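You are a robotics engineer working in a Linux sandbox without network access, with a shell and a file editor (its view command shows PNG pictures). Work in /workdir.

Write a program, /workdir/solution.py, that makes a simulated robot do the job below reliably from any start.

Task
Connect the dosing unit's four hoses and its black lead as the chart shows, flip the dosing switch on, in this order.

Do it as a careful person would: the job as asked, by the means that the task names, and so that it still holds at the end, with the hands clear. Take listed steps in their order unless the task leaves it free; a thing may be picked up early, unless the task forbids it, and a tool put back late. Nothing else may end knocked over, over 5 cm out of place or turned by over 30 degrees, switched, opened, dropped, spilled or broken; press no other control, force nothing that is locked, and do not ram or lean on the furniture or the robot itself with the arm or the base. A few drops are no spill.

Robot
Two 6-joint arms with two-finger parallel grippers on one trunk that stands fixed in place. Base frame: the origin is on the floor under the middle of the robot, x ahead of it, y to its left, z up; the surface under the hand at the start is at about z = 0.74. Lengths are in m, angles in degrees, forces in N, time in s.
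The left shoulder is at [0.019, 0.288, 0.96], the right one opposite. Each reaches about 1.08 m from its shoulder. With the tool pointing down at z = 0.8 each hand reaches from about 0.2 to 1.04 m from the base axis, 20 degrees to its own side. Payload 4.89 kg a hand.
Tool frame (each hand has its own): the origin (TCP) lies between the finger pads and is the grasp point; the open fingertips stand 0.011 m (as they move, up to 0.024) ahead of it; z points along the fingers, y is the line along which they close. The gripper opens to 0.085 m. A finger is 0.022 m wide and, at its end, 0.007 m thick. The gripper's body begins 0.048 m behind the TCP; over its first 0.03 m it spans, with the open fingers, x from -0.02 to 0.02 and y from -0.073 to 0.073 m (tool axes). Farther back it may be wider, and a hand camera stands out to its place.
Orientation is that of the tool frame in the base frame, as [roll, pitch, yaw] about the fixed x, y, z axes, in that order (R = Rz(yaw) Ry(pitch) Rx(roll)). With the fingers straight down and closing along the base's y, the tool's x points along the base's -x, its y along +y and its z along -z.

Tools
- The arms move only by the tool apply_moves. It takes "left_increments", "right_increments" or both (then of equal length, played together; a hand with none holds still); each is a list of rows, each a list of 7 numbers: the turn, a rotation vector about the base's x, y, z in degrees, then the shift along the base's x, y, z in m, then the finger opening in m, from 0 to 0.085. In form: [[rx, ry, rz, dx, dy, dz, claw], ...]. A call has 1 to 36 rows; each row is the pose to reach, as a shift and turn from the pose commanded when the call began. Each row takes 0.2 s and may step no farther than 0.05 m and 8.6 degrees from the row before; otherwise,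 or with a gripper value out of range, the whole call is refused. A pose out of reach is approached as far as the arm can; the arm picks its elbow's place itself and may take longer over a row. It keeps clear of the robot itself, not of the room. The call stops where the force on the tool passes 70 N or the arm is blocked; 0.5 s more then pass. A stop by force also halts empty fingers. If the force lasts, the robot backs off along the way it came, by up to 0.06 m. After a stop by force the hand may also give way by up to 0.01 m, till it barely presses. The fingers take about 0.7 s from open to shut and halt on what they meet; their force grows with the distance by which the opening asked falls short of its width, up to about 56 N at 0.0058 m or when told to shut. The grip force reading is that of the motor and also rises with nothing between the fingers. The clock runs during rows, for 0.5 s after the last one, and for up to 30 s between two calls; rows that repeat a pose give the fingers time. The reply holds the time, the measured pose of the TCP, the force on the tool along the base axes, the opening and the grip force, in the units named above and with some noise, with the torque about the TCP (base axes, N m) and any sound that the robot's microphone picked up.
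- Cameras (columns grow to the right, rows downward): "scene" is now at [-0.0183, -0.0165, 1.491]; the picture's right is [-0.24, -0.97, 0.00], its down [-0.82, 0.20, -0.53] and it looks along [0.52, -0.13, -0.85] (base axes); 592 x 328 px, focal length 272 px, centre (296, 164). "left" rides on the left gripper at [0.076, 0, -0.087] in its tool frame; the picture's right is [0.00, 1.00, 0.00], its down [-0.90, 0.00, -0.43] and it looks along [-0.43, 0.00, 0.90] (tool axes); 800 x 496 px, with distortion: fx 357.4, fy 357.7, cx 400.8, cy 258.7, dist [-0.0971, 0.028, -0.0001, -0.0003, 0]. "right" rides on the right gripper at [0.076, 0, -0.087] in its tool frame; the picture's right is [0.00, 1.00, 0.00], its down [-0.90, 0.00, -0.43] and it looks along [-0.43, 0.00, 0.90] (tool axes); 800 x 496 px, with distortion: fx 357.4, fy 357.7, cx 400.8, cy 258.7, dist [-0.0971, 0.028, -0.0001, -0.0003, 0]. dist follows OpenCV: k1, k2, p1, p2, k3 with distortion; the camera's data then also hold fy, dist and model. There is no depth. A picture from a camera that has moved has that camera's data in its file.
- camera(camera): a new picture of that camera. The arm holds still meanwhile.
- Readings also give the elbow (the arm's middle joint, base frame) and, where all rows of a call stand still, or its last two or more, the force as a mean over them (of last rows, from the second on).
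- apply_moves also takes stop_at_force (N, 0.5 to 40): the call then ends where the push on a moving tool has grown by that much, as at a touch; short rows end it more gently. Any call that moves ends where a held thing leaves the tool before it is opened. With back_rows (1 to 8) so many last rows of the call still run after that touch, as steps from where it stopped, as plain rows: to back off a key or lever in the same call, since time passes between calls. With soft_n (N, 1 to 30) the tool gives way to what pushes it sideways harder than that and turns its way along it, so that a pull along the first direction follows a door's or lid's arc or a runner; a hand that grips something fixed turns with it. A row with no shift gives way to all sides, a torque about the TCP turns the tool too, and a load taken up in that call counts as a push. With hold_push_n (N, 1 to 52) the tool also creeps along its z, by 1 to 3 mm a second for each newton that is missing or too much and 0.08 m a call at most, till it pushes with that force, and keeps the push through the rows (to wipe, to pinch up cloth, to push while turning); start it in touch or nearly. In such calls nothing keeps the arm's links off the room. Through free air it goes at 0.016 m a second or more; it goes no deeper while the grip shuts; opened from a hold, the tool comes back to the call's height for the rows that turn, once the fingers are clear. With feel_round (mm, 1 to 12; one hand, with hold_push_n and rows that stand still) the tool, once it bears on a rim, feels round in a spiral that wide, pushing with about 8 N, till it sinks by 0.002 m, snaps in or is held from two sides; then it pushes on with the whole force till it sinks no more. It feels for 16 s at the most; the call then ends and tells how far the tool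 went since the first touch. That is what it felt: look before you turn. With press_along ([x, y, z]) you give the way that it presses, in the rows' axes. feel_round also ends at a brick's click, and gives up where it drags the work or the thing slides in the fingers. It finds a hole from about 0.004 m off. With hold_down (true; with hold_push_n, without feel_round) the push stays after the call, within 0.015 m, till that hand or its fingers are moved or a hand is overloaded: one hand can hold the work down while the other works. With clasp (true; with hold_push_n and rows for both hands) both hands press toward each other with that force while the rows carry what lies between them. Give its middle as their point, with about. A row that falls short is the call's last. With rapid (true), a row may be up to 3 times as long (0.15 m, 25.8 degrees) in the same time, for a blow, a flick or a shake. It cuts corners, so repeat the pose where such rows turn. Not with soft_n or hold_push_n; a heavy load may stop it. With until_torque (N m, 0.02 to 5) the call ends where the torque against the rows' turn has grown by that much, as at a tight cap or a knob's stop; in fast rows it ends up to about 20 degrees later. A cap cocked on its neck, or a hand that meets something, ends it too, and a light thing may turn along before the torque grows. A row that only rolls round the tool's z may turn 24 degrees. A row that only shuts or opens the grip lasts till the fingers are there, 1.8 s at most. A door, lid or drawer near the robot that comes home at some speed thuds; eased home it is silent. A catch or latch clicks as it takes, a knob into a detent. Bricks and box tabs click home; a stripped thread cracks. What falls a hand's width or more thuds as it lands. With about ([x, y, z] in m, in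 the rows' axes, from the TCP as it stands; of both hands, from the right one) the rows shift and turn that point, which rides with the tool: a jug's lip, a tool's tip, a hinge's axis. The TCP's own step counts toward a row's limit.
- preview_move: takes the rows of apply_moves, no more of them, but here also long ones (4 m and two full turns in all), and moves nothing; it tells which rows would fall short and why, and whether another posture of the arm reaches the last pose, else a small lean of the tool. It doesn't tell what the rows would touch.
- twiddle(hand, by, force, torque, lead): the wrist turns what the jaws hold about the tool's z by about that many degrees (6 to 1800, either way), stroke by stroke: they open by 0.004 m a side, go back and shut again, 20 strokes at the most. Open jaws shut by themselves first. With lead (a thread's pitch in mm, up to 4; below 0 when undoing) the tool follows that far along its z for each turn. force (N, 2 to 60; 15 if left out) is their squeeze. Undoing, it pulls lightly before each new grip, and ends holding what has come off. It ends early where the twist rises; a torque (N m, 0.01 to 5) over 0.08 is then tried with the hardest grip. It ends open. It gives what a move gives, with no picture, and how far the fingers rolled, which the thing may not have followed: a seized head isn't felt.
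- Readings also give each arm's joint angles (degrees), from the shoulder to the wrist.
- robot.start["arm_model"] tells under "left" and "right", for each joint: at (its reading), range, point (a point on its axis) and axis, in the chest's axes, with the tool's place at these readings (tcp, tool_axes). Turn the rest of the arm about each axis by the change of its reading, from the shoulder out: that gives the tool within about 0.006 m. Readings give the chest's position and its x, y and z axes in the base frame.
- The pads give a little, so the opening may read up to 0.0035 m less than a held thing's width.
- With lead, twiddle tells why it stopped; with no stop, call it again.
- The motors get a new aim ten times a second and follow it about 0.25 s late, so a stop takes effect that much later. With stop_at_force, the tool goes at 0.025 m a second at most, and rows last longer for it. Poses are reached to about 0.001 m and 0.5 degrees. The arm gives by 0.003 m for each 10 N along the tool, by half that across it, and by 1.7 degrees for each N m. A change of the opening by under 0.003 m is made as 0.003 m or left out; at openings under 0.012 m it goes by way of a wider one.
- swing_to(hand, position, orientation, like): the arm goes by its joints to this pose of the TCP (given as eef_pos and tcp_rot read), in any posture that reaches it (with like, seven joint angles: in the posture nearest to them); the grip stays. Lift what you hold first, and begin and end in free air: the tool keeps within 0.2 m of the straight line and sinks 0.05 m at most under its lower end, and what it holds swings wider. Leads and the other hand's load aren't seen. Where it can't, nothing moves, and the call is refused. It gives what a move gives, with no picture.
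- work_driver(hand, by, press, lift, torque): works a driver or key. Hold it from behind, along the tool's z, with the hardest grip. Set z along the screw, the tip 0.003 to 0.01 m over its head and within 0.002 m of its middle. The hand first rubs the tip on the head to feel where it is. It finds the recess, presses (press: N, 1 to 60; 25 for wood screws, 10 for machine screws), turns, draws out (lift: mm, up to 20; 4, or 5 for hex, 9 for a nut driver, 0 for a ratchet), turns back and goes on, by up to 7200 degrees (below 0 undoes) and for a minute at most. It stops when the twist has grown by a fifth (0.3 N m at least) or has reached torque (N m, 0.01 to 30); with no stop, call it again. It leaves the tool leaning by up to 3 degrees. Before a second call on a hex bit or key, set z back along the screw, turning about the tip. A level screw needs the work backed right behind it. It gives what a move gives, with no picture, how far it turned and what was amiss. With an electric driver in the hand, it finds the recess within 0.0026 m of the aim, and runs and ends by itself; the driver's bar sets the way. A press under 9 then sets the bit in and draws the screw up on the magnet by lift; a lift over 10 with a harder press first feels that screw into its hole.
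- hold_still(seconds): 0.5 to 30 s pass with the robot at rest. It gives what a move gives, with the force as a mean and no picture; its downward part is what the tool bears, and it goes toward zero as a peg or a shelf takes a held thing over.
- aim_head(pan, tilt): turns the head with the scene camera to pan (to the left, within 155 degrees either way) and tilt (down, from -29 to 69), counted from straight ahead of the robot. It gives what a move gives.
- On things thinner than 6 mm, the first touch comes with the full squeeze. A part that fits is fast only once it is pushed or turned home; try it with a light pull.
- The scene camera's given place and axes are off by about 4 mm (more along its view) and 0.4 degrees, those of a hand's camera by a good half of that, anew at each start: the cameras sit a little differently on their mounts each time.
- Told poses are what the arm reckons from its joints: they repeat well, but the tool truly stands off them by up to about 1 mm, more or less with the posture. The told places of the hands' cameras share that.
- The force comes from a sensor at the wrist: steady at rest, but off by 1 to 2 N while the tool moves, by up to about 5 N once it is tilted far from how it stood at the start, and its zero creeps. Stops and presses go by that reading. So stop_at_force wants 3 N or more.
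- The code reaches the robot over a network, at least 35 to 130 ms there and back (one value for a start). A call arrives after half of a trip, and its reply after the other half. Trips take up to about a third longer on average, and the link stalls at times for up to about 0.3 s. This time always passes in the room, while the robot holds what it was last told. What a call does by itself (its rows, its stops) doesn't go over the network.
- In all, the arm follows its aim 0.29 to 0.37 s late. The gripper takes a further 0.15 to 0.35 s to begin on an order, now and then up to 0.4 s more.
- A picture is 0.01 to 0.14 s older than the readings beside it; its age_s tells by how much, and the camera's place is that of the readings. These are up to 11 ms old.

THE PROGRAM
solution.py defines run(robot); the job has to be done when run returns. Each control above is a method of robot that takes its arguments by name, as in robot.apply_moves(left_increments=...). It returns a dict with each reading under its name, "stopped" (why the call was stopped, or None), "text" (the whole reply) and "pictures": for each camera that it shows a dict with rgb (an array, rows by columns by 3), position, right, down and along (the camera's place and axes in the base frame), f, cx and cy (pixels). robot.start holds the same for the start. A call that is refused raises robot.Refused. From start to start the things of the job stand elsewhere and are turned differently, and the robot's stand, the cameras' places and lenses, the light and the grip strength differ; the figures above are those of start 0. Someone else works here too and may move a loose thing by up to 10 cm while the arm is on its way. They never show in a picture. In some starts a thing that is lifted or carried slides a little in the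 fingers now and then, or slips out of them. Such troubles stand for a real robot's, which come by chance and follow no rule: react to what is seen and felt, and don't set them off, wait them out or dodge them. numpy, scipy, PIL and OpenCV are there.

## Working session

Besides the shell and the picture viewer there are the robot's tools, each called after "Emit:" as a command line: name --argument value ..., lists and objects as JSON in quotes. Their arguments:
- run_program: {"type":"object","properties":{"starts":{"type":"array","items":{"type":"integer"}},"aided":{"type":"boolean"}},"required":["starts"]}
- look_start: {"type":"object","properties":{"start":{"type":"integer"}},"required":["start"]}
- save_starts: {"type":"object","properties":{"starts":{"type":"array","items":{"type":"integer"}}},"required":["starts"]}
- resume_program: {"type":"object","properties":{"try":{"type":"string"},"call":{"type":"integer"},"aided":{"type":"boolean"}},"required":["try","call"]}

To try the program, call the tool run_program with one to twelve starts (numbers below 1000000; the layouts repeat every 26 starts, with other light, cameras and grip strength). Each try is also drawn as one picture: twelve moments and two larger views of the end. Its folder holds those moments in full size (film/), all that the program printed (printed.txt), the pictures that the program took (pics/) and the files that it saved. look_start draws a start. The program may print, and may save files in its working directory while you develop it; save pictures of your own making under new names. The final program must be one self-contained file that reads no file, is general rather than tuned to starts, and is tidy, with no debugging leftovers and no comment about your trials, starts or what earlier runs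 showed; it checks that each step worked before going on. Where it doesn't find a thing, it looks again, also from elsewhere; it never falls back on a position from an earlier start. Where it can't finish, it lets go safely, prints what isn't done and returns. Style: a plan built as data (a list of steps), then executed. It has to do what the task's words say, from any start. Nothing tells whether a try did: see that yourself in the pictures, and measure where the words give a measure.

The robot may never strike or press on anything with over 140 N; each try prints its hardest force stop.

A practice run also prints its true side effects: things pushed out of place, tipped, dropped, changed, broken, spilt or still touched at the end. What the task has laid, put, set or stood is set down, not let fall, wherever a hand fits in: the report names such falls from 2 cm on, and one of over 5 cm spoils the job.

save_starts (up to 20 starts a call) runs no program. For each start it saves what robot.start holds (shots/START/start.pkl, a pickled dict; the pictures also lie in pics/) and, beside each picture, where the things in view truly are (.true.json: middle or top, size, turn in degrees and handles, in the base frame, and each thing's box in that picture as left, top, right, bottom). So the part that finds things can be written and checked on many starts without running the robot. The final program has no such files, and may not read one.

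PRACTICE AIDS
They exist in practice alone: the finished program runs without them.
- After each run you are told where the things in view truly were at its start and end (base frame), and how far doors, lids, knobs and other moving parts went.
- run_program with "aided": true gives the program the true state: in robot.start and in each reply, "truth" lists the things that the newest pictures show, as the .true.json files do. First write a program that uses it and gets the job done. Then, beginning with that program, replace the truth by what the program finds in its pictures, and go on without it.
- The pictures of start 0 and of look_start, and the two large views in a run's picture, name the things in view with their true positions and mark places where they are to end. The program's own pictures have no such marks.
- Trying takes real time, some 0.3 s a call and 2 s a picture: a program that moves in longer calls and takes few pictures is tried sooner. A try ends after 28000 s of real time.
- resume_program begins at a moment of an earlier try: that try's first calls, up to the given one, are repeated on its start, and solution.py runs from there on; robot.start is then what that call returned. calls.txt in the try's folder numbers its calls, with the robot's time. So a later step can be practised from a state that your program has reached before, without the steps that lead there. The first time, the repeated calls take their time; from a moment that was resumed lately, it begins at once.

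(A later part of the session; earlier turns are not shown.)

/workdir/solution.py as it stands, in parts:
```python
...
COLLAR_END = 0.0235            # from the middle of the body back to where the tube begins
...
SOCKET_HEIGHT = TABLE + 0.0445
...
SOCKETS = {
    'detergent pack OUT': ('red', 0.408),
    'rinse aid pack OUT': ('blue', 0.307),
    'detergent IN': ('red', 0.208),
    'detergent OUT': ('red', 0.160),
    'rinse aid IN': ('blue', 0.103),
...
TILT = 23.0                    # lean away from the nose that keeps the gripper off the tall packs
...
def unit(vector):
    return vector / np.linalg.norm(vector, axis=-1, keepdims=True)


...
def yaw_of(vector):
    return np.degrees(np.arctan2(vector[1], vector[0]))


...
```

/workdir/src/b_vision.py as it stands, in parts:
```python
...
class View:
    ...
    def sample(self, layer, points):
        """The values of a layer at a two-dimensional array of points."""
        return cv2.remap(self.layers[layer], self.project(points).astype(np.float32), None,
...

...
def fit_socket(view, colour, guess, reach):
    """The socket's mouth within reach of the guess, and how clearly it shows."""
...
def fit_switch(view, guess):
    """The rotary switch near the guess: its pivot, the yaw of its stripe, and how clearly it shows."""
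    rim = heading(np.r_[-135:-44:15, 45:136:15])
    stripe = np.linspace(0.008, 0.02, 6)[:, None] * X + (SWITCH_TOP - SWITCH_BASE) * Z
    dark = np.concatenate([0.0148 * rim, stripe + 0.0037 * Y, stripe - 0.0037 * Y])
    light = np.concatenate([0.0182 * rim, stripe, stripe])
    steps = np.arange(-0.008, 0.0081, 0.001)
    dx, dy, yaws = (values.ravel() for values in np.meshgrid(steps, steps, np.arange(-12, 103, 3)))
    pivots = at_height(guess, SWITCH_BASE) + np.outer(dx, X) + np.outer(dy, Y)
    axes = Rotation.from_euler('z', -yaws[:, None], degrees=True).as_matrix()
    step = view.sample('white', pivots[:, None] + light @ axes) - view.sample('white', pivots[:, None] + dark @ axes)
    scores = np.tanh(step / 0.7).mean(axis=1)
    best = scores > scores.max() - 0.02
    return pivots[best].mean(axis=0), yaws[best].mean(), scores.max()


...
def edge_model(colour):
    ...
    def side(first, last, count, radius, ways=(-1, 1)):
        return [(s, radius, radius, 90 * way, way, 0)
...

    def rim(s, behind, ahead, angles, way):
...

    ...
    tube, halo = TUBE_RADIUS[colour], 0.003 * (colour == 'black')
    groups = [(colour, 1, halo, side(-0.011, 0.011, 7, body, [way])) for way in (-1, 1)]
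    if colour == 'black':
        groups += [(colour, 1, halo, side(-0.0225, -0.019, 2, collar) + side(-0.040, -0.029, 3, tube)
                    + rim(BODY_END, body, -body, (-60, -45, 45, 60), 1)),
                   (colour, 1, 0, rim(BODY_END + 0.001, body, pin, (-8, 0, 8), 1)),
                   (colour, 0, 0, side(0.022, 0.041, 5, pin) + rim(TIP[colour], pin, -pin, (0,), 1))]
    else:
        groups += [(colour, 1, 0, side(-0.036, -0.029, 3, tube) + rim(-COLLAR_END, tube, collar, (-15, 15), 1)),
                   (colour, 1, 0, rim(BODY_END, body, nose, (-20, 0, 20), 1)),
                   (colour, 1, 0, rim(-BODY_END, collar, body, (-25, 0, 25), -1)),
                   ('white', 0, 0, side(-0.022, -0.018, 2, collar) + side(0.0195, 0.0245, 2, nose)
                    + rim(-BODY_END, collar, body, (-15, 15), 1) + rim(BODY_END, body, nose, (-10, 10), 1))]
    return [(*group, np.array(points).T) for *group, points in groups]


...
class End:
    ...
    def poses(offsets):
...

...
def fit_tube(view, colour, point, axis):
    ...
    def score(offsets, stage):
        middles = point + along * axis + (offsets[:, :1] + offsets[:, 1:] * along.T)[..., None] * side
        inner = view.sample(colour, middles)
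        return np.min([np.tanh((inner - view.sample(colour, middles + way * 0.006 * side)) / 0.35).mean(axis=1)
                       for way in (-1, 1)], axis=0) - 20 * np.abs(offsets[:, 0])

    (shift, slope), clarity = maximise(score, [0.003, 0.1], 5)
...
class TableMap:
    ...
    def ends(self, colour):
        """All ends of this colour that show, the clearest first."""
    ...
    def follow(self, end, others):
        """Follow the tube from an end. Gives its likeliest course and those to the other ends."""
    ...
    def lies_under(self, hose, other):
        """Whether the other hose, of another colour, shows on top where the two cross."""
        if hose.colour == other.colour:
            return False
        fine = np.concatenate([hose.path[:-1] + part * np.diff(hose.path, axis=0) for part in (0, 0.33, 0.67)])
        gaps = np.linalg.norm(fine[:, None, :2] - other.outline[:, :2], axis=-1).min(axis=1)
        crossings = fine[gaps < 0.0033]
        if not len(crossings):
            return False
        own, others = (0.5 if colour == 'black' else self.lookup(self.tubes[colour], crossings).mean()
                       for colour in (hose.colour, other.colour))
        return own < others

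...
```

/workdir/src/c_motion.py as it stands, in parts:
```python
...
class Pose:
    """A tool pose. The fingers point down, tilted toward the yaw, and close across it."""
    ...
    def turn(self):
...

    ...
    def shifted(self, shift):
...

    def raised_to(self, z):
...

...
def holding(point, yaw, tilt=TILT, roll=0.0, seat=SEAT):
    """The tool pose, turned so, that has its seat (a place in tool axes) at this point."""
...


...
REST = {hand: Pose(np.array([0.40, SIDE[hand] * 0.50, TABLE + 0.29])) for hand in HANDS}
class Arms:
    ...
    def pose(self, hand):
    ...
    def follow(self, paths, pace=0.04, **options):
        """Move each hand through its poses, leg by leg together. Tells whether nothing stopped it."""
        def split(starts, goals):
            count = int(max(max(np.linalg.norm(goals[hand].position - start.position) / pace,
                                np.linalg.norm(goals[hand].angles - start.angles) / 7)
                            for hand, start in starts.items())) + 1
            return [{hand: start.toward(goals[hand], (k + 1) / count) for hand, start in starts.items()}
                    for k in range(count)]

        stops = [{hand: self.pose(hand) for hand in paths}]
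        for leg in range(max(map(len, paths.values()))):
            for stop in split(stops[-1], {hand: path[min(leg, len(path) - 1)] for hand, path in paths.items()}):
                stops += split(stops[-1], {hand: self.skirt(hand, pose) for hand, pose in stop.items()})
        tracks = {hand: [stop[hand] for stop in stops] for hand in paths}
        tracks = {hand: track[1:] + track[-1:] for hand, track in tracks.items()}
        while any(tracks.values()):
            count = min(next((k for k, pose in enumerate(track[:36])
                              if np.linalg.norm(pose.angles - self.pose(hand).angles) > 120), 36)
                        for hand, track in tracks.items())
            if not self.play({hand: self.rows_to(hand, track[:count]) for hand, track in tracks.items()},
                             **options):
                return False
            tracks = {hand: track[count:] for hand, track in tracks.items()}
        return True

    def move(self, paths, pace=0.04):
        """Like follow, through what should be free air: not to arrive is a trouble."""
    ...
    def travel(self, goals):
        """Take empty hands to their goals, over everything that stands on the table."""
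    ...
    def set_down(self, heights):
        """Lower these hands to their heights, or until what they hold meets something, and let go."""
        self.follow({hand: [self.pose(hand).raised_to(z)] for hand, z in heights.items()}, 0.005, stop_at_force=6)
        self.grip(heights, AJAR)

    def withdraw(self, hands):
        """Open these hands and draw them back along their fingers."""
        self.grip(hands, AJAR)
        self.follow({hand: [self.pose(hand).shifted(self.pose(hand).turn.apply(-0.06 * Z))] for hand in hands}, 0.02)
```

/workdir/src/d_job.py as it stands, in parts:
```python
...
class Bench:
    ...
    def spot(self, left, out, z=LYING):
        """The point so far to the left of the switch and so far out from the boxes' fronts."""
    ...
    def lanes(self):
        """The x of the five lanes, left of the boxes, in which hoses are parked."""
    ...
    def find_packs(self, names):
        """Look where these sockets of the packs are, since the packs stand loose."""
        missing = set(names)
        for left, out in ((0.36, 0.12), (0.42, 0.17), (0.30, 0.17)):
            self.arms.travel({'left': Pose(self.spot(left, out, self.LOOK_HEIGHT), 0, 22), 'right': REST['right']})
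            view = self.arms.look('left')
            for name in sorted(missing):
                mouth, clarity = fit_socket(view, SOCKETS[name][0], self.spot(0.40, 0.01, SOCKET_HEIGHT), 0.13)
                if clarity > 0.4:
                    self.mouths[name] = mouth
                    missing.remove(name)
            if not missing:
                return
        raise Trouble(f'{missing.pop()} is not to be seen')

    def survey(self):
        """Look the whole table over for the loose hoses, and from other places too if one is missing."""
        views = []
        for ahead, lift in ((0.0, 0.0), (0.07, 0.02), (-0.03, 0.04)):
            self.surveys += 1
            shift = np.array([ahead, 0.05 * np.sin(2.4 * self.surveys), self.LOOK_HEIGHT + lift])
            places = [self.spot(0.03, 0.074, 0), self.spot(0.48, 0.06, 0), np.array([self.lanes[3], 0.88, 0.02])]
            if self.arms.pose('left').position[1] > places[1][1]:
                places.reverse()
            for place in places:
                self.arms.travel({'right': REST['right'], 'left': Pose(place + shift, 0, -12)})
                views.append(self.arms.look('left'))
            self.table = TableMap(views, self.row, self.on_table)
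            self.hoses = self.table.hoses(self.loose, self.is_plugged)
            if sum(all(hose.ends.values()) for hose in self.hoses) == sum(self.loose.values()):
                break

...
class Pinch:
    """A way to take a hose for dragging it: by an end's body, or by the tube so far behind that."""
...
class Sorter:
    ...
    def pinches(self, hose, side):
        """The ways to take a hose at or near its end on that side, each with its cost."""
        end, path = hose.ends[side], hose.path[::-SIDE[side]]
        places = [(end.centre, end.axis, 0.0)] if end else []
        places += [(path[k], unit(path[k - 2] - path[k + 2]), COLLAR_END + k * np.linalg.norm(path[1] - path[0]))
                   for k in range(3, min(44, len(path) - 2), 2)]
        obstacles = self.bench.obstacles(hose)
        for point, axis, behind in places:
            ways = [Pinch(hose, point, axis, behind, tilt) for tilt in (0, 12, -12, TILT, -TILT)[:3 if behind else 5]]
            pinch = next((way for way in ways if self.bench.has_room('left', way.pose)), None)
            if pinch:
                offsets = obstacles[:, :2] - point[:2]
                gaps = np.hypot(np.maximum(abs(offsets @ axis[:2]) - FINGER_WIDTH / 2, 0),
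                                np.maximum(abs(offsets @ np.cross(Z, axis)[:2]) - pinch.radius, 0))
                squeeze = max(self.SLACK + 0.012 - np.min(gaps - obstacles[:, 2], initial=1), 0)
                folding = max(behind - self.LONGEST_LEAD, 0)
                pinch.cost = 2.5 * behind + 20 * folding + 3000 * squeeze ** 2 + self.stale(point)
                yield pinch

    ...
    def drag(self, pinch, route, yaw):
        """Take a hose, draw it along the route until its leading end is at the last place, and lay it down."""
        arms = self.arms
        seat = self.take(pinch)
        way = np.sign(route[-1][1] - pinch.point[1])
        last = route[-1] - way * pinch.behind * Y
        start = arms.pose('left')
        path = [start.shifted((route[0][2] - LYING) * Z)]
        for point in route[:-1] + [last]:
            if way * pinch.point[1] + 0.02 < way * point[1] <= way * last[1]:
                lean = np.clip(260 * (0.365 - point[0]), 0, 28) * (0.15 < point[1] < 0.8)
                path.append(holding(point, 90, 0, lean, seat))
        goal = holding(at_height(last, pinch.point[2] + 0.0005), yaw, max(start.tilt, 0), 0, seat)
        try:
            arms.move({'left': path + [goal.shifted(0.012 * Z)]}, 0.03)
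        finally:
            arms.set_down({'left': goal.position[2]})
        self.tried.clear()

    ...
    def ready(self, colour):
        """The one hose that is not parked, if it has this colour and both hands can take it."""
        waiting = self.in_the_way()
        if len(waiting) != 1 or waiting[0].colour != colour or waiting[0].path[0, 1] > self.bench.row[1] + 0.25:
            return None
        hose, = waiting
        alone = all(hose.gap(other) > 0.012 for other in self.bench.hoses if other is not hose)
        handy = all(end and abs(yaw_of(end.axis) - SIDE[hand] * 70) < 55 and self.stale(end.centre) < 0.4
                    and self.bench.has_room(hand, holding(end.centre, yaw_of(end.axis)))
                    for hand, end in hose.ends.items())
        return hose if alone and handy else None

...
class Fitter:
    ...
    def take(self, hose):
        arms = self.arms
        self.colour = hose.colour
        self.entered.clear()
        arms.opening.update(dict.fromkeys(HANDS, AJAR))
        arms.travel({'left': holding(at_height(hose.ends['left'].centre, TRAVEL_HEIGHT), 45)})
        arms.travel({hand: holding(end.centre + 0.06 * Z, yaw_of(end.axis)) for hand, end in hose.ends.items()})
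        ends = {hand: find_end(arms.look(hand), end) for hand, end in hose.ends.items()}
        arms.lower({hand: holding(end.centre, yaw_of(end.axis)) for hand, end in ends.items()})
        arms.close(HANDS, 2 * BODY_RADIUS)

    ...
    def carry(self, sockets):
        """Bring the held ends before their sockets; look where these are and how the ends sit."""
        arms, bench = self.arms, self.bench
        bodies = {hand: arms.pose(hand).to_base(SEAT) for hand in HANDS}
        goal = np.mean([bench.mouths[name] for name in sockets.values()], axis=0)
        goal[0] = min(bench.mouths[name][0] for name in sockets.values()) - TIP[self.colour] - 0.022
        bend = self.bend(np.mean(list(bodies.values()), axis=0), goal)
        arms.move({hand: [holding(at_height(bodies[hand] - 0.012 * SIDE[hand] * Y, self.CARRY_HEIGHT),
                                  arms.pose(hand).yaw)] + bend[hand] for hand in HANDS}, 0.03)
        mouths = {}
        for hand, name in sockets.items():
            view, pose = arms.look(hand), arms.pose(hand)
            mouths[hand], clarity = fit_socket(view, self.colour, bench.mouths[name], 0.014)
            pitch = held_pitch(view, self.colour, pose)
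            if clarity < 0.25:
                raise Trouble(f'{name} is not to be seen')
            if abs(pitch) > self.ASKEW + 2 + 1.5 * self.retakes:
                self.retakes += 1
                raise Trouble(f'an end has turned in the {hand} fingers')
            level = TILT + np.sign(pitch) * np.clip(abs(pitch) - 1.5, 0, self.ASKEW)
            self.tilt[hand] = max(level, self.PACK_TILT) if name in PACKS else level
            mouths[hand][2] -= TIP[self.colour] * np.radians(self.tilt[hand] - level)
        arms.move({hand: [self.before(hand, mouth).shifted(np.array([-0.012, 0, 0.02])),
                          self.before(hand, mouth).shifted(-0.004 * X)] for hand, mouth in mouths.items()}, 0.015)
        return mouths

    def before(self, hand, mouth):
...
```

```bash
cd /workdir && python3 - <<'EOF'
def sub(f, old, new):
    s = open(f).read()
    assert s.count(old) == 1, (f, old, s.count(old))
    open(f, 'w').write(s.replace(old, new))
b, c, d = 'src/b_vision.py', 'src/c_motion.py', 'src/d_job.py'
sub(b, """    step = view.sample('white', pivots[:, None] + light @ axes) - view.sample('white', pivots[:, None] + dark @ axes)
""", """    step = (view.sample('white', pivots[:, None] + light @ axes)
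            - view.sample('white', pivots[:, None] + dark @ axes))
""")
sub(b, """        groups += [(colour, 1, 0, side(-0.036, -0.029, 3, tube) + rim(-COLLAR_END, tube, collar, (-15, 15), 1)),
""", """        groups += [(colour, 1, 0, side(-0.036, -0.029, 3, tube)
                    + rim(-COLLAR_END, tube, collar, (-15, 15), 1)),
""")
sub(b, """        inner = view.sample(colour, middles)
        return np.min([np.tanh((inner - view.sample(colour, middles + way * 0.006 * side)) / 0.35).mean(axis=1)
                       for way in (-1, 1)], axis=0) - 20 * np.abs(offsets[:, 0])
""", """        steps = np.array([view.sample(colour, middles) - view.sample(colour, middles + way * 0.006 * side)
                          for way in (-1, 1)])
        return np.tanh(steps / 0.35).mean(axis=2).min(axis=0) - 20 * np.abs(offsets[:, 0])
""")
sub(b, """        fine = np.concatenate([hose.path[:-1] + part * np.diff(hose.path, axis=0) for part in (0, 0.33, 0.67)])
""", """        fine = np.concatenate([hose.path[:-1] + part * np.diff(hose.path, axis=0)
                               for part in (0, 0.33, 0.67)])
""")
sub(c, """            for stop in split(stops[-1], {hand: path[min(leg, len(path) - 1)] for hand, path in paths.items()}):
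""", """            goals = {hand: path[min(leg, len(path) - 1)] for hand, path in paths.items()}
            for stop in split(stops[-1], goals):
""")
sub(c, """        self.follow({hand: [self.pose(hand).raised_to(z)] for hand, z in heights.items()}, 0.005, stop_at_force=6)
""", """        paths = {hand: [self.pose(hand).raised_to(z)] for hand, z in heights.items()}
        self.follow(paths, 0.005, stop_at_force=6)
""")
sub(c, """        self.follow({hand: [self.pose(hand).shifted(self.pose(hand).turn.apply(-0.06 * Z))] for hand in hands}, 0.02)
""", """        poses = {hand: self.pose(hand) for hand in hands}
        self.follow({hand: [pose.shifted(pose.turn.apply(-0.06 * Z))] for hand, pose in poses.items()}, 0.02)
""")
sub(d, """        missing = set(names)
        for left, out in ((0.36, 0.12), (0.42, 0.17), (0.30, 0.17)):
            self.arms.travel({'left': Pose(self.spot(left, out, self.LOOK_HEIGHT), 0, 22), 'right': REST['right']})
""", """        missing, middle = set(names), self.spot(0.40, 0.01, SOCKET_HEIGHT)
        for left, out in ((0.36, 0.12), (0.42, 0.17), (0.30, 0.17)):
            lookout = Pose(self.spot(left, out, self.LOOK_HEIGHT), 0, 22)
            self.arms.travel({'left': lookout, 'right': REST['right']})
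""")
sub(d, "fit_socket(view, SOCKETS[name][0], self.spot(0.40, 0.01, SOCKET_HEIGHT), 0.13)", "fit_socket(view, SOCKETS[name][0], middle, 0.13)")
sub(d, """            places = [self.spot(0.03, 0.074, 0), self.spot(0.48, 0.06, 0), np.array([self.lanes[3], 0.88, 0.02])]
""", """            places = np.array([self.spot(0.03, 0.074, 0), self.spot(0.48, 0.06, 0),
                               [self.lanes[3], 0.88, 0.02]])
""")
sub(d, """                places.reverse()
""", """                places = places[::-1]
""")
sub(d, """        places += [(path[k], unit(path[k - 2] - path[k + 2]), COLLAR_END + k * np.linalg.norm(path[1] - path[0]))
""", """        pace = np.linalg.norm(path[1] - path[0])
        places += [(path[k], unit(path[k - 2] - path[k + 2]), COLLAR_END + k * pace)
""")
sub(d, """            ways = [Pinch(hose, point, axis, behind, tilt) for tilt in (0, 12, -12, TILT, -TILT)[:3 if behind else 5]]
""", """            tilts = (0, 12, -12) if behind else (0, 12, -12, TILT, -TILT)
            ways = [Pinch(hose, point, axis, behind, tilt) for tilt in tilts]
""")
sub(d, '''"""Take a hose, draw it along the route until its leading end is at the last place, and lay it down."""''',
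       '''"""Take a hose, draw its leading end along the route, and lay it down."""''')
sub(d, """        if len(waiting) != 1 or waiting[0].colour != colour or waiting[0].path[0, 1] > self.bench.row[1] + 0.25:
            return None
        hose, = waiting
""", """        if [hose.colour for hose in waiting] != [colour]:
            return None
        hose, = waiting
        central = hose.path[0, 1] <= self.bench.row[1] + 0.25
""")
sub(d, "return hose if alone and handy else None", "return hose if central and alone and handy else None")
sub(d, """        arms.travel({hand: holding(end.centre + 0.06 * Z, yaw_of(end.axis)) for hand, end in hose.ends.items()})
""", """        arms.travel({hand: holding(end.centre + 0.06 * Z, yaw_of(end.axis))
                     for hand, end in hose.ends.items()})
""")
sub(d, """        arms.move({hand: [self.before(hand, mouth).shifted(np.array([-0.012, 0, 0.02])),
                          self.before(hand, mouth).shifted(-0.004 * X)] for hand, mouth in mouths.items()}, 0.015)
""", """        arms.move({hand: [self.before(hand, mouth + shift) for shift in (0.02 * Z - 0.012 * X, -0.004 * X)]
                   for hand, mouth in mouths.items()}, 0.015)
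""")
EOF
cat src/[a-y]_*.py > solution.py; python3 -m py_compile solution.py; wc -l solution.py; awk 'length > 110' solution.py; sed -n '/^PLAN/,$p' solution.py; grep -n "print" solution.py
```

```text
1440 solution.py
PLAN = [
    ('find the dosing unit', Job.find_unit, ()),
    ('detergent OUT to injector WASH', Job.connect, ('injector WASH', 'detergent OUT')),
    ('rinse aid OUT to injector RINSE', Job.connect, ('injector RINSE', 'rinse aid OUT')),
    ('rinse aid pack to rinse aid IN', Job.connect, ('rinse aid IN', 'rinse aid pack OUT')),
    ('detergent pack to detergent IN', Job.connect, ('detergent IN', 'detergent pack OUT')),
    ('probe lead from the unit to the injector', Job.connect, ('injector PROBE', 'unit PROBE')),
    ('see that all ends sit in their sockets', Job.check_ends, ()),
    ('turn the dosing switch on', Job.switch_on, ()),
    ('take the hands clear', Job.clear_hands, ()),
]
ATTEMPTS = 10


def carry_out(job, action, arguments):
    """Do one step of the plan, anew after each trouble."""
    for _ in range(ATTEMPTS):
        try:
            return action(job, *arguments)
        except Trouble as trouble:
            print(f'Trying again, since {trouble}.')
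            reason = trouble
    raise Impasse(reason)


def run(robot):
    job = Job(robot)
    for number, (_, action, arguments) in enumerate(PLAN):
        try:
            carry_out(job, action, arguments)
        except Impasse as impasse:
            job.stand_down()
            print(f'Stopped, since {impasse}. Not done:', '; '.join(step[0] for step in PLAN[number:]))
            return
    print('The hoses and the lead are connected and the dosing switch is on.')
1090:                print(f'Trying again, since {trouble}.')
1403:            print(f'The hands stay where they are, since {trouble}.')
1426:            print(f'Trying again, since {trouble}.')
1438:            print(f'Stopped, since {impasse}. Not done:', '; '.join(step[0] for step in PLAN[number:]))
1440:    print('The hoses and the lead are connected and the dosing switch is on.')
```

Emit:
run_program --starts '[97,98,99,100,101,102,103,104,105,106,107,108]'

```text
start 97: the program ran to its end; ended at 981 s after 523 calls; force stops 0; side effects: none; picture: runs/039_start97/film.png
truly, at the start (base frame, m): red hose middle [0.51, 0.122, 0.744]; red coupling middle [0.5, 0.356, 0.748], turned 4.0 degrees; red coupling middle [0.519, -0.111, 0.748], turned -178.0 degrees; blue hose middle [0.371, 0.069, 0.744]; blue coupling middle [0.347, 0.302, 0.748], turned 8.0 degrees; blue coupling middle [0.383, -0.164, 0.748], turned 13.0 degrees; red hose middle [0.401, -0.052, 0.744]; red coupling middle [0.382, 0.181, 0.748], turned 6.0 degrees; red coupling middle [0.419, -0.285, 0.748], turned -178.0 degrees; blue hose middle [0.503, -0.077, 0.744]; blue coupling middle [0.515, 0.156, 0.749], turned -21.0 degrees; blue coupling middle [0.49, -0.31, 0.748], turned 176.0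 degrees; black lead middle [0.313, -0.071, 0.744]; black plug middle [0.322, 0.17, 0.748], turned 178.0 degrees; black plug middle [0.303, -0.313, 0.748], turned -2.0 degrees; dosing switch middle [0.616, -0.114, 0.857], turned to 0.0 degrees (shut 0.0, open 90.0)
truly, at the end (base frame, m): red hose middle [0.429, 0.191, 0.769]; red coupling middle [0.544, 0.296, 0.785], turned 95.0 degrees; red coupling middle [0.543, 0.095, 0.785], turned 88.0 degrees; blue hose middle [0.43, -0.159, 0.761]; blue coupling middle [0.543, -0.058, 0.785], turned -86.0 degrees; blue coupling middle [0.543, -0.26, 0.785], turned -92.0 degrees; red hose middle [0.436, -0.08, 0.761]; red coupling middle [0.543, 0.047, 0.785], turned -79.0 degrees; red coupling middle [0.543, -0.205, 0.785], turned -94.0 degrees; blue hose middle [0.429, 0.095, 0.762]; blue coupling middle [0.544, 0.192, 0.785], turned -84.0 degrees; blue coupling middle [0.543, -0.01, 0.785], turned -94.0 degrees; black lead middle [0.43, -0.216, 0.764]; black plug middle [0.551, -0.114, 0.785], turned -86.0 degrees; black plug middle [0.551, -0.315, 0.785], turned 89.0 degrees; dosing switch middle [0.615, -0.113, 0.857], turned to 90.0 degrees (shut 0.0, open 90.0)
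truly, parts that move: dosing switch turns from 0 (shut) to 90 (open) degrees: 0 at the start, 0 to 90 on the way, 90 at the end
The hoses and the lead are connected and the dosing switch is on.

start 98: the program ran to its end; ended at 1320 s after 635 calls; force stops 0; side effects: none; picture: runs/039_start98/film.png
truly, at the start (base frame, m): red hose middle [0.451, 0.003, 0.747]; red coupling middle [0.492, 0.23, 0.749], turned -30.0 degrees; red coupling middle [0.457, -0.229, 0.748], turned -172.0 degrees; blue hose middle [0.385, 0.093, 0.744]; blue coupling middle [0.419, 0.324, 0.748], turned -10.0 degrees; blue coupling middle [0.352, -0.138, 0.748], turned -8.0 degrees; red hose middle [0.311, 0.005, 0.744]; red coupling middle [0.31, 0.238, 0.748], turned 1.0 degrees; red coupling middle [0.312, -0.229, 0.748], turned 180.0 degrees; blue hose middle [0.446, 0.027, 0.744]; blue coupling middle [0.475, 0.257, 0.748], turned 178.0 degrees; blue coupling middle [0.38, -0.196, 0.748], turned 156.0 degrees; black lead middle [0.286, -0.098, 0.744]; black plug middle [0.278, 0.144, 0.748], turned -178.0 degrees; black plug middle [0.293, -0.339, 0.748], turned 2.0 degrees; dosing switch middle [0.566, -0.114, 0.857], turned to 0.0 degrees (shut 0.0, open 90.0)
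truly, at the end (base frame, m): red hose middle [0.379, 0.199, 0.765]; red coupling middle [0.494, 0.295, 0.784], turned -79.0 degrees; red coupling middle [0.493, 0.095, 0.785], turned -91.0 degrees; blue hose middle [0.38, -0.162, 0.762]; blue coupling middle [0.493, -0.058, 0.785], turned -85.0 degrees; blue coupling middle [0.492, -0.26, 0.785], turned 100.0 degrees; red hose middle [0.386, -0.081, 0.761]; red coupling middle [0.493, 0.047, 0.784], turned -80.0 degrees; red coupling middle [0.493, -0.205, 0.785], turned -92.0 degrees; blue hose middle [0.38, 0.089, 0.767]; blue coupling middle [0.494, 0.194, 0.785], turned 112.0 degrees; blue coupling middle [0.493, -0.01, 0.785], turned -87.0 degrees; black lead middle [0.379, -0.215, 0.762]; black plug middle [0.501, -0.114, 0.785], turned -88.0 degrees; black plug middle [0.501, -0.315, 0.785], turned -93.0 degrees; dosing switch middle [0.565, -0.113, 0.857], turned to 90.0 degrees (shut 0.0, open 90.0)
truly, parts that move: dosing switch turns from 0 (shut) to 90 (open) degrees: 0 at the start, 0 to 90 on the way, 90 at the end
Trying again, since something is in the way of the left fingers.
Trying again, since something is in the way of the left fingers.
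Trying again, since something is in the way of the left fingers.
Trying again, since something is in the way of the left fingers.
Trying again, since something is in the way of the left fingers.
Trying again, since something is in the way of the left fingers.
Trying again, since something is in the way of the left fingers.
Trying again, since something is in the way of the left fingers.
Trying again, since something is in the way of the left fingers.
Trying again, since something is in the way of the left fingers.
Trying again, since something is in the way of the left fingers.
Trying again, since something is in the way of the left fingers.
Trying again, since something is in the way of the left fingers.
Trying again, since something is in the way of the left fingers.
Trying again, since something is in the way of the left fingers.
Trying again, since something is in the way of the left fingers.
Trying again, since something is in the way of the left fingers.
Trying again, since something is in the way of the left fingers.
Trying again, since something is in the way of the left fingers.
The hoses and the lead are connected and the dosing switch is on.

start 99: the program ran to its end; ended at 955 s after 505 calls; force stops 0; side effects: none; picture: runs/039_start99/film.png
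truly, at the start (base frame, m): red hose middle [0.468, 0.067, 0.744]; red coupling middle [0.452, 0.3, 0.748], turned 4.0 degrees; red coupling middle [0.482, -0.166, 0.748], turned -177.0 degrees; blue hose middle [0.392, 0.174, 0.744]; blue coupling middle [0.443, 0.401, 0.748], turned 171.0 degrees; blue coupling middle [0.311, -0.044, 0.749], turned -1.0 degrees; red hose middle [0.338, -0.007, 0.748]; red coupling middle [0.32, 0.226, 0.749], turned 3.0 degrees; red coupling middle [0.332, -0.239, 0.748], turned 178.0 degrees; blue hose middle [0.368, -0.068, 0.749]; blue coupling middle [0.274, 0.135, 0.757], turned 40.0 degrees; blue coupling middle [0.364, -0.293, 0.749], turned 167.0 degrees; black lead middle [0.278, -0.07, 0.744]; black plug middle [0.281, 0.172, 0.749], turned 172.0 degrees; black plug middle [0.273, -0.312, 0.748], turned -1.0 degrees; dosing switch middle [0.566, -0.114, 0.857], turned to 0.0 degrees (shut 0.0, open 90.0)
truly, at the end (base frame, m): red hose middle [0.375, 0.175, 0.776]; red coupling middle [0.487, 0.291, 0.785], turned 96.0 degrees; red coupling middle [0.493, 0.095, 0.785], turned 88.0 degrees; blue hose middle [0.38, 0.091, 0.763]; blue coupling middle [0.494, 0.195, 0.784], turned 2.0 degrees; blue coupling middle [0.493, -0.01, 0.785], turned -96.0 degrees; red hose middle [0.386, -0.08, 0.761]; red coupling middle [0.493, 0.047, 0.785], turned -85.0 degrees; red coupling middle [0.493, -0.205, 0.785], turned -93.0 degrees; blue hose middle [0.38, -0.153, 0.761]; blue coupling middle [0.493, -0.058, 0.784], turned 55.0 degrees; blue coupling middle [0.493, -0.26, 0.784], turned -93.0 degrees; black lead middle [0.377, -0.216, 0.769]; black plug middle [0.5, -0.315, 0.785], turned 90.0 degrees; black plug middle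 [0.501, -0.114, 0.785], turned 90.0 degrees; dosing switch middle [0.565, -0.113, 0.857], turned to 89.5 degrees (shut 0.0, open 90.0)
truly, parts that move: dosing switch turns from 0 (shut) to 90 (open) degrees: 0 at the start, 0 to 89.5 on the way, 89.5 at the end
Trying again, since a move ended early (stopped in row 6 (left hand): the held thing left the tool; the commanded pose is now the measured one).
Trying again, since a move ended early (stopped in row 17 (left hand): the held thing left the tool; the commanded pose is now the measured one).
The hoses and the lead are connected and the dosing switch is on.

start 100: the program ran to its end; ended at 973 s after 508 calls; force stops 0; side effects: none; picture: runs/039_start100/film.png
truly, at the start (base frame, m): red hose middle [0.464, 0.082, 0.744]; red coupling middle [0.473, 0.315, 0.748], turned 1.0 degrees; red coupling middle [0.453, -0.151, 0.748], turned 177.0 degrees; blue hose middle [0.34, 0.081, 0.746]; blue coupling middle [0.285, 0.308, 0.748], turned -168.0 degrees; blue coupling middle [0.417, -0.139, 0.749], turned 16.0 degrees; red hose middle [0.38, -0.005, 0.744]; red coupling middle [0.4, 0.226, 0.748], turned 8.0 degrees; red coupling middle [0.316, -0.228, 0.748], turned 157.0 degrees; blue hose middle [0.439, -0.087, 0.745]; blue coupling middle [0.47, 0.144, 0.753], turned 160.0 degrees; blue coupling middle [0.412, -0.319, 0.748], turned -8.0 degrees; black lead middle [0.274, -0.061, 0.744]; black plug middle [0.259, 0.18, 0.748], turned -177.0 degrees; black plug middle [0.288, -0.302, 0.748], turned 4.0 degrees; dosing switch middle [0.566, -0.114, 0.857], turned to 0.0 degrees (shut 0.0, open 90.0)
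truly, at the end (base frame, m): red hose middle [0.379, 0.202, 0.764]; red coupling middle [0.494, 0.296, 0.785], turned -75.0 degrees; red coupling middle [0.493, 0.095, 0.785], turned -93.0 degrees; blue hose middle [0.381, -0.16, 0.762]; blue coupling middle [0.493, -0.058, 0.785], turned 69.0 degrees; blue coupling middle [0.493, -0.26, 0.785], turned -96.0 degrees; red hose middle [0.386, -0.082, 0.761]; red coupling middle [0.493, 0.047, 0.785], turned -83.0 degrees; red coupling middle [0.493, -0.205, 0.785], turned -103.0 degrees; blue hose middle [0.38, 0.098, 0.763]; blue coupling middle [0.494, 0.195, 0.785], turned 61.0 degrees; blue coupling middle [0.493, -0.01, 0.785], turned -94.0 degrees; black lead middle [0.378, -0.216, 0.762]; black plug middle [0.5, -0.114, 0.785], turned -88.0 degrees; black plug middle [0.5, -0.315, 0.785], turned -92.0 degrees; dosing switch middle [0.565, -0.113, 0.857], turned to 90.0 degrees (shut 0.0, open 90.0)
truly, parts that move: dosing switch turns from 0 (shut) to 90 (open) degrees: 0 at the start, 0 to 90 on the way, 90 at the end
Trying again, since something is in the way of the left fingers.
Trying again, since something is in the way of the left fingers.
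Trying again, since something is in the way of the left fingers.
Trying again, since something is in the way of the left fingers.
Trying again, since something is in the way of the left fingers.
Trying again, since something is in the way of the left fingers.
The hoses and the lead are connected and the dosing switch is on.

start 101: the program ran to its end; ended at 878 s after 513 calls; force stops 0; side effects: none; picture: runs/039_start101/film.png
truly, at the start (base frame, m): red hose middle [0.491, 0.029, 0.745]; red coupling middle [0.508, 0.262, 0.748], turned 176.0 degrees; red coupling middle [0.466, -0.202, 0.749], turned -21.0 degrees; blue hose middle [0.412, 0.059, 0.744]; blue coupling middle [0.397, 0.292, 0.748], turned 4.0 degrees; blue coupling middle [0.425, -0.174, 0.748], turned 11.0 degrees; red hose middle [0.356, -0.011, 0.744]; red coupling middle [0.36, 0.222, 0.748], turned -1.0 degrees; red coupling middle [0.352, -0.245, 0.748], turned 178.0 degrees; blue hose middle [0.477, -0.15, 0.744]; blue coupling middle [0.446, 0.081, 0.748], turned 9.0 degrees; blue coupling middle [0.507, -0.382, 0.748], turned -174.0 degrees; black lead middle [0.31, -0.073, 0.744]; black plug middle [0.309, 0.168, 0.748], turned -180.0 degrees; black plug middle [0.311, -0.315, 0.748], turned 0.0 degrees; dosing switch middle [0.616, -0.164, 0.857], turned to 0.0 degrees (shut 0.0, open 90.0)
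truly, at the end (base frame, m): red hose middle [0.429, 0.151, 0.764]; red coupling middle [0.544, 0.246, 0.784], turned -83.0 degrees; red coupling middle [0.543, 0.045, 0.785], turned -91.0 degrees; blue hose middle [0.43, -0.208, 0.761]; blue coupling middle [0.543, -0.108, 0.785], turned -28.0 degrees; blue coupling middle [0.543, -0.31, 0.785], turned -91.0 degrees; red hose middle [0.436, -0.13, 0.761]; red coupling middle [0.542, -0.003, 0.785], turned -38.0 degrees; red coupling middle [0.543, -0.255, 0.785], turned -94.0 degrees; blue hose middle [0.429, 0.044, 0.762]; blue coupling middle [0.544, 0.143, 0.784], turned -85.0 degrees; blue coupling middle [0.543, -0.06, 0.784], turned -97.0 degrees; black lead middle [0.429, -0.265, 0.763]; black plug middle [0.551, -0.164, 0.785], turned -87.0 degrees; black plug middle [0.55, -0.365, 0.785], turned -92.0 degrees; dosing switch middle [0.615, -0.163, 0.857], turned to 90.0 degrees (shut 0.0, open 90.0)
truly, parts that move: dosing switch turns from 0 (shut) to 90 (open) degrees: 0 at the start, 0 to 90 on the way, 90 at the end
The hoses and the lead are connected and the dosing switch is on.

start 102: the program ran to its end; ended at 945 s after 524 calls; force stops 0; side effects: none; picture: runs/039_start102/film.png
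truly, at the start (base frame, m): red hose middle [0.495, 0.088, 0.747]; red coupling middle [0.494, 0.321, 0.749], turned 179.0 degrees; red coupling middle [0.525, -0.143, 0.748], turned 9.0 degrees; blue hose middle [0.488, 0.17, 0.744]; blue coupling middle [0.416, 0.392, 0.748], turned 25.0 degrees; blue coupling middle [0.543, -0.057, 0.748], turned 13.0 degrees; red hose middle [0.362, 0.115, 0.744]; red coupling middle [0.333, 0.347, 0.748], turned 8.0 degrees; red coupling middle [0.393, -0.116, 0.748], turned -173.0 degrees; blue hose middle [0.482, -0.049, 0.744]; blue coupling middle [0.463, 0.183, 0.748], turned 6.0 degrees; blue coupling middle [0.506, -0.282, 0.748], turned -173.0 degrees; black lead middle [0.325, 0.011, 0.744]; black plug middle [0.324, 0.253, 0.748], turned -180.0 degrees; black plug middle [0.325, -0.23, 0.748], turned 0.0 degrees; dosing switch middle [0.616, -0.064, 0.857], turned to 0.0 degrees (shut 0.0, open 90.0)
truly, at the end (base frame, m): red hose middle [0.429, 0.24, 0.769]; red coupling middle [0.544, 0.345, 0.784], turned 95.0 degrees; red coupling middle [0.543, 0.145, 0.785], turned 89.0 degrees; blue hose middle [0.431, 0.14, 0.762]; blue coupling middle [0.544, 0.244, 0.784], turned -77.0 degrees; blue coupling middle [0.543, 0.04, 0.785], turned -90.0 degrees; red hose middle [0.436, -0.031, 0.761]; red coupling middle [0.543, 0.097, 0.784], turned -72.0 degrees; red coupling middle [0.543, -0.155, 0.785], turned -92.0 degrees; blue hose middle [0.429, -0.112, 0.766]; blue coupling middle [0.543, -0.008, 0.785], turned -96.0 degrees; blue coupling middle [0.543, -0.21, 0.785], turned 80.0 degrees; black lead middle [0.429, -0.166, 0.765]; black plug middle [0.551, -0.064, 0.785], turned -30.0 degrees; black plug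 middle [0.551, -0.265, 0.785], turned 96.0 degrees; dosing switch middle [0.615, -0.063, 0.857], turned to 89.8 degrees (shut 0.0, open 90.0)
truly, parts that move: dosing switch turns from 0 (shut) to 90 (open) degrees: 0 at the start, 0 to 89.8 on the way, 89.8 at the end
Trying again, since something is in the way of the left fingers.
Trying again, since something is in the way of the left fingers.
The hoses and the lead are connected and the dosing switch is on.

start 103: the program ran to its end; ended at 815 s after 462 calls; force stops 0; side effects: none; picture: runs/039_start103/film.png
truly, at the start (base frame, m): red hose middle [0.507, 0.065, 0.744]; red coupling middle [0.518, 0.298, 0.748], turned -2.0 degrees; red coupling middle [0.495, -0.169, 0.748], turned 177.0 degrees; blue hose middle [0.379, 0.055, 0.747]; blue coupling middle [0.338, 0.286, 0.749], turned 7.0 degrees; blue coupling middle [0.412, -0.176, 0.749], turned -173.0 degrees; red hose middle [0.331, 0.024, 0.744]; red coupling middle [0.316, 0.257, 0.748], turned 4.0 degrees; red coupling middle [0.346, -0.209, 0.748], turned -177.0 degrees; blue hose middle [0.414, -0.057, 0.744]; blue coupling middle [0.451, 0.173, 0.748], turned -8.0 degrees; blue coupling middle [0.377, -0.288, 0.748], turned 171.0 degrees; black lead middle [0.304, -0.066, 0.744]; black plug middle [0.302, 0.176, 0.748], turned -180.0 degrees; black plug middle [0.305, -0.307, 0.748], turned 0.0 degrees; dosing switch middle [0.616, -0.114, 0.857], turned to 0.0 degrees (shut 0.0, open 90.0)
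truly, at the end (base frame, m): red hose middle [0.429, 0.202, 0.764]; red coupling middle [0.544, 0.296, 0.785], turned 72.0 degrees; red coupling middle [0.543, 0.095, 0.785], turned -94.0 degrees; blue hose middle [0.43, -0.159, 0.761]; blue coupling middle [0.543, -0.058, 0.784], turned -82.0 degrees; blue coupling middle [0.543, -0.26, 0.785], turned -93.0 degrees; red hose middle [0.437, -0.08, 0.761]; red coupling middle [0.543, 0.047, 0.785], turned 69.0 degrees; red coupling middle [0.543, -0.205, 0.785], turned -92.0 degrees; blue hose middle [0.43, 0.096, 0.762]; blue coupling middle [0.543, 0.194, 0.784], turned 76.0 degrees; blue coupling middle [0.543, -0.01, 0.785], turned -94.0 degrees; black lead middle [0.429, -0.215, 0.763]; black plug middle [0.551, -0.114, 0.785], turned -88.0 degrees; black plug middle [0.551, -0.315, 0.785], turned -90.0 degrees; dosing switch middle [0.615, -0.113, 0.857], turned to 90.0 degrees (shut 0.0, open 90.0)
truly, parts that move: dosing switch turns from 0 (shut) to 90 (open) degrees: 0 at the start, 0 to 90 on the way, 90 at the end
The hoses and the lead are connected and the dosing switch is on.

start 104: the program ran to its end; ended at 853 s after 464 calls; force stops 0; side effects: none; picture: runs/039_start104/film.png
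truly, at the start (base frame, m): red hose middle [0.405, -0.058, 0.747]; red coupling middle [0.475, 0.159, 0.749], turned 153.0 degrees; red coupling middle [0.416, -0.286, 0.748], turned 12.0 degrees; blue hose middle [0.418, -0.037, 0.744]; blue coupling middle [0.408, 0.196, 0.748], turned -1.0 degrees; blue coupling middle [0.442, -0.27, 0.748], turned 11.0 degrees; red hose middle [0.313, 0.043, 0.744]; red coupling middle [0.321, 0.276, 0.748], turned -1.0 degrees; red coupling middle [0.306, -0.191, 0.748], turned 178.0 degrees; blue hose middle [0.362, -0.17, 0.744]; blue coupling middle [0.386, 0.063, 0.748], turned -2.0 degrees; blue coupling middle [0.333, -0.402, 0.748], turned 173.0 degrees; black lead middle [0.274, -0.067, 0.744]; black plug middle [0.257, 0.174, 0.748], turned -176.0 degrees; black plug middle [0.289, -0.308, 0.748], turned 4.0 degrees; dosing switch middle [0.566, -0.164, 0.857], turned to 0.0 degrees (shut 0.0, open 90.0)
truly, at the end (base frame, m): red hose middle [0.379, 0.141, 0.771]; red coupling middle [0.494, 0.246, 0.785], turned 90.0 degrees; red coupling middle [0.493, 0.045, 0.785], turned 89.0 degrees; blue hose middle [0.38, 0.039, 0.764]; blue coupling middle [0.494, 0.144, 0.785], turned -88.0 degrees; blue coupling middle [0.493, -0.06, 0.785], turned -133.0 degrees; red hose middle [0.386, -0.132, 0.762]; red coupling middle [0.493, -0.003, 0.785], turned -87.0 degrees; red coupling middle [0.493, -0.255, 0.785], turned -92.0 degrees; blue hose middle [0.379, -0.206, 0.763]; blue coupling middle [0.493, -0.108, 0.785], turned -88.0 degrees; blue coupling middle [0.493, -0.31, 0.785], turned -91.0 degrees; black lead middle [0.38, -0.265, 0.766]; black plug middle [0.502, -0.164, 0.785], turned -92.0 degrees;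 black plug middle [0.502, -0.365, 0.785], turned -20.0 degrees; dosing switch middle [0.565, -0.163, 0.857], turned to 90.0 degrees (shut 0.0, open 90.0)
truly, parts that move: dosing switch turns from 0 (shut) to 90 (open) degrees: 0 at the start, 0 to 90 on the way, 90 at the end
The hoses and the lead are connected and the dosing switch is on.

start 105: the program ran to its end; ended at 796 s after 446 calls; force stops 0; side effects: none; picture: runs/039_start105/film.png
truly, at the start (base frame, m): red hose middle [0.426, 0.083, 0.746]; red coupling middle [0.397, 0.314, 0.748], turned -173.0 degrees; red coupling middle [0.439, -0.15, 0.749], turned -78.0 degrees; blue hose middle [0.336, 0.066, 0.744]; blue coupling middle [0.318, 0.299, 0.748], turned 6.0 degrees; blue coupling middle [0.352, -0.167, 0.748], turned 12.0 degrees; red hose middle [0.295, -0.066, 0.746]; red coupling middle [0.23, 0.156, 0.749], turned 18.0 degrees; red coupling middle [0.308, -0.297, 0.748], turned 177.0 degrees; blue hose middle [0.432, -0.026, 0.744]; blue coupling middle [0.386, 0.203, 0.748], turned 13.0 degrees; blue coupling middle [0.48, -0.255, 0.748], turned -170.0 degrees; black lead middle [0.277, -0.09, 0.744]; black plug middle [0.29, 0.151, 0.748], turned 176.0 degrees; black plug middle [0.264, -0.331, 0.748], turned -3.0 degrees; dosing switch middle [0.566, -0.114, 0.857], turned to 0.0 degrees (shut 0.0, open 90.0)
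truly, at the end (base frame, m): red hose middle [0.379, 0.201, 0.764]; red coupling middle [0.493, 0.295, 0.784], turned -61.0 degrees; red coupling middle [0.493, 0.095, 0.785], turned -92.0 degrees; blue hose middle [0.38, -0.162, 0.761]; blue coupling middle [0.493, -0.058, 0.785], turned -87.0 degrees; blue coupling middle [0.493, -0.26, 0.785], turned -93.0 degrees; red hose middle [0.386, -0.081, 0.761]; red coupling middle [0.493, 0.047, 0.785], turned -86.0 degrees; red coupling middle [0.493, -0.205, 0.785], turned -94.0 degrees; blue hose middle [0.38, 0.094, 0.763]; blue coupling middle [0.494, 0.194, 0.785], turned -86.0 degrees; blue coupling middle [0.493, -0.01, 0.785], turned 91.0 degrees; black lead middle [0.379, -0.214, 0.763]; black plug middle [0.501, -0.114, 0.785], turned -88.0 degrees; black plug middle [0.5, -0.315, 0.785], turned -91.0 degrees; dosing switch middle [0.565, -0.113, 0.857], turned to 90.0 degrees (shut 0.0, open 90.0)
truly, parts that move: dosing switch turns from 0 (shut) to 90 (open) degrees: 0 at the start, 0 to 90 on the way, 90 at the end
The hoses and the lead are connected and the dosing switch is on.

start 106: the program ran to its end; ended at 745 s after 441 calls; force stops 0; side effects: none; picture: runs/039_start106/film.png
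truly, at the start (base frame, m): red hose middle [0.454, 0.062, 0.744]; red coupling middle [0.455, 0.296, 0.748], turned 0.0 degrees; red coupling middle [0.451, -0.171, 0.748], turned 179.0 degrees; blue hose middle [0.34, 0.079, 0.744]; blue coupling middle [0.343, 0.313, 0.748], turned 0.0 degrees; blue coupling middle [0.336, -0.154, 0.748], turned 8.0 degrees; red hose middle [0.315, 0.011, 0.744]; red coupling middle [0.303, 0.245, 0.748], turned 3.0 degrees; red coupling middle [0.327, -0.222, 0.748], turned -178.0 degrees; blue hose middle [0.369, -0.084, 0.744]; blue coupling middle [0.414, 0.145, 0.748], turned -11.0 degrees; blue coupling middle [0.323, -0.313, 0.748], turned 168.0 degrees; black lead middle [0.253, 0.026, 0.744]; black plug middle [0.249, 0.267, 0.748], turned -179.0 degrees; black plug middle [0.256, -0.216, 0.748], turned 1.0 degrees; dosing switch middle [0.566, -0.114, 0.857], turned to 0.0 degrees (shut 0.0, open 90.0)
truly, at the end (base frame, m): red hose middle [0.386, -0.084, 0.765]; red coupling middle [0.493, 0.047, 0.784], turned 173.0 degrees; red coupling middle [0.493, -0.205, 0.784], turned 76.0 degrees; blue hose middle [0.38, -0.161, 0.762]; blue coupling middle [0.493, -0.058, 0.785], turned -87.0 degrees; blue coupling middle [0.493, -0.26, 0.785], turned -164.0 degrees; red hose middle [0.378, 0.192, 0.765]; red coupling middle [0.494, 0.296, 0.784], turned -85.0 degrees; red coupling middle [0.493, 0.095, 0.785], turned -92.0 degrees; blue hose middle [0.38, 0.096, 0.764]; blue coupling middle [0.494, 0.195, 0.785], turned -87.0 degrees; blue coupling middle [0.493, -0.01, 0.785], turned -92.0 degrees; black lead middle [0.379, -0.215, 0.763]; black plug middle [0.501, -0.114, 0.785], turned -89.0 degrees; black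 plug middle [0.501, -0.315, 0.785], turned -92.0 degrees; dosing switch middle [0.565, -0.113, 0.857], turned to 90.0 degrees (shut 0.0, open 90.0)
truly, parts that move: dosing switch turns from 0 (shut) to 90 (open) degrees: 0 at the start, 0 to 90 on the way, 90 at the end
The hoses and the lead are connected and the dosing switch is on.

start 107: the program ran to its end; ended at 890 s after 461 calls; force stops 0; side effects: none; picture: runs/039_start107/film.png
truly, at the start (base frame, m): red hose middle [0.46, 0.009, 0.744]; red coupling middle [0.462, 0.243, 0.748], turned 0.0 degrees; red coupling middle [0.458, -0.225, 0.748], turned 179.0 degrees; blue hose middle [0.433, 0.076, 0.744]; blue coupling middle [0.42, 0.31, 0.748], turned 3.0 degrees; blue coupling middle [0.442, -0.157, 0.748], turned 92.0 degrees; red hose middle [0.373, -0.006, 0.744]; red coupling middle [0.395, 0.226, 0.748], turned -6.0 degrees; red coupling middle [0.353, -0.239, 0.748], turned 174.0 degrees; blue hose middle [0.41, -0.127, 0.746]; blue coupling middle [0.489, 0.089, 0.749], turned 161.0 degrees; blue coupling middle [0.386, -0.357, 0.748], turned -1.0 degrees; black lead middle [0.266, 0.051, 0.744]; black plug middle [0.276, 0.292, 0.748], turned 177.0 degrees; black plug middle [0.255, -0.191, 0.748], turned -2.0 degrees; dosing switch middle [0.566, -0.114, 0.857], turned to 0.0 degrees (shut 0.0, open 90.0)
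truly, at the end (base frame, m): red hose middle [0.379, 0.2, 0.764]; red coupling middle [0.494, 0.296, 0.785], turned -87.0 degrees; red coupling middle [0.493, 0.095, 0.785], turned -92.0 degrees; blue hose middle [0.381, 0.091, 0.763]; blue coupling middle [0.494, 0.195, 0.785], turned -84.0 degrees; blue coupling middle [0.493, -0.01, 0.785], turned -96.0 degrees; red hose middle [0.386, -0.081, 0.761]; red coupling middle [0.493, 0.047, 0.785], turned -11.0 degrees; red coupling middle [0.493, -0.204, 0.785], turned 111.0 degrees; blue hose middle [0.379, -0.162, 0.767]; blue coupling middle [0.493, -0.058, 0.785], turned 93.0 degrees; blue coupling middle [0.492, -0.26, 0.784], turned 85.0 degrees; black lead middle [0.379, -0.215, 0.765]; black plug middle [0.501, -0.114, 0.785], turned -90.0 degrees; black plug middle [0.501, -0.315, 0.785], turned -93.0 degrees; dosing switch middle [0.565, -0.113, 0.857], turned to 89.7 degrees (shut 0.0, open 90.0)
truly, parts that move: dosing switch turns from 0 (shut) to 90 (open) degrees: 0 at the start, 0 to 89.7 on the way, 89.7 at the end
Trying again, since something is in the way of the left fingers.
The hoses and the lead are connected and the dosing switch is on.

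start 108: the program ran to its end; ended at 1169 s after 552 calls; force stops 0; side effects: none; picture: runs/039_start108/film.png
truly, at the start (base frame, m): red hose middle [0.451, 0.139, 0.744]; red coupling middle [0.458, 0.371, 0.748], turned -7.0 degrees; red coupling middle [0.46, -0.094, 0.748], turned -180.0 degrees; blue hose middle [0.438, 0.039, 0.746]; blue coupling middle [0.491, 0.261, 0.749], turned -48.0 degrees; blue coupling middle [0.474, -0.183, 0.748], turned -154.0 degrees; red hose middle [0.288, 0.066, 0.746]; red coupling middle [0.321, 0.298, 0.749], turned 174.0 degrees; red coupling middle [0.255, -0.165, 0.749], turned -12.0 degrees; blue hose middle [0.416, -0.121, 0.744]; blue coupling middle [0.412, 0.113, 0.748], turned 2.0 degrees; blue coupling middle [0.424, -0.355, 0.748], turned -178.0 degrees; black lead middle [0.285, -0.052, 0.744]; black plug middle [0.238, 0.184, 0.748], turned -173.0 degrees; black plug middle [0.331, -0.29, 0.748], turned 6.0 degrees; dosing switch middle [0.566, -0.114, 0.857], turned to 0.0 degrees (shut 0.0, open 90.0)
truly, at the end (base frame, m): red hose middle [0.379, 0.201, 0.766]; red coupling middle [0.494, 0.296, 0.785], turned -77.0 degrees; red coupling middle [0.493, 0.095, 0.785], turned -91.0 degrees; blue hose middle [0.379, 0.094, 0.767]; blue coupling middle [0.494, 0.194, 0.785], turned -98.0 degrees; blue coupling middle [0.493, -0.01, 0.785], turned 89.0 degrees; red hose middle [0.387, -0.078, 0.765]; red coupling middle [0.493, 0.047, 0.785], turned 91.0 degrees; red coupling middle [0.493, -0.205, 0.785], turned 89.0 degrees; blue hose middle [0.379, -0.154, 0.764]; blue coupling middle [0.492, -0.058, 0.785], turned 84.0 degrees; blue coupling middle [0.493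, -0.26, 0.785], turned -90.0 degrees; black lead middle [0.377, -0.214, 0.767]; black plug middle [0.501, -0.114, 0.785], turned -90.0 degrees; black plug middle [0.501, -0.315, 0.785], turned -90.0 degrees; dosing switch middle [0.565, -0.113, 0.857], turned to 90.0 degrees (shut 0.0, open 90.0)
truly, parts that move: dosing switch turns from 0 (shut) to 90 (open) degrees: 0 at the start, 0 to 90 on the way, 90 at the end
Trying again, since something is in the way of the left fingers.
Trying again, since something is in the way of the left fingers.
Trying again, since something is in the way of the left fingers.
Trying again, since something is in the way of the left fingers.
Trying again, since something is in the way of the left fingers.
Trying again, since something is in the way of the left fingers.
Trying again, since something is in the way of the left fingers.
Trying again, since something is in the way of the left fingers.
Trying again, since something is in the way of the left fingers.
Trying again, since a move ended early (stopped in row 6 (right hand): the held thing left the tool; the commanded pose is now the measured one).
The hoses and the lead are connected and the dosing switch is on.
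```

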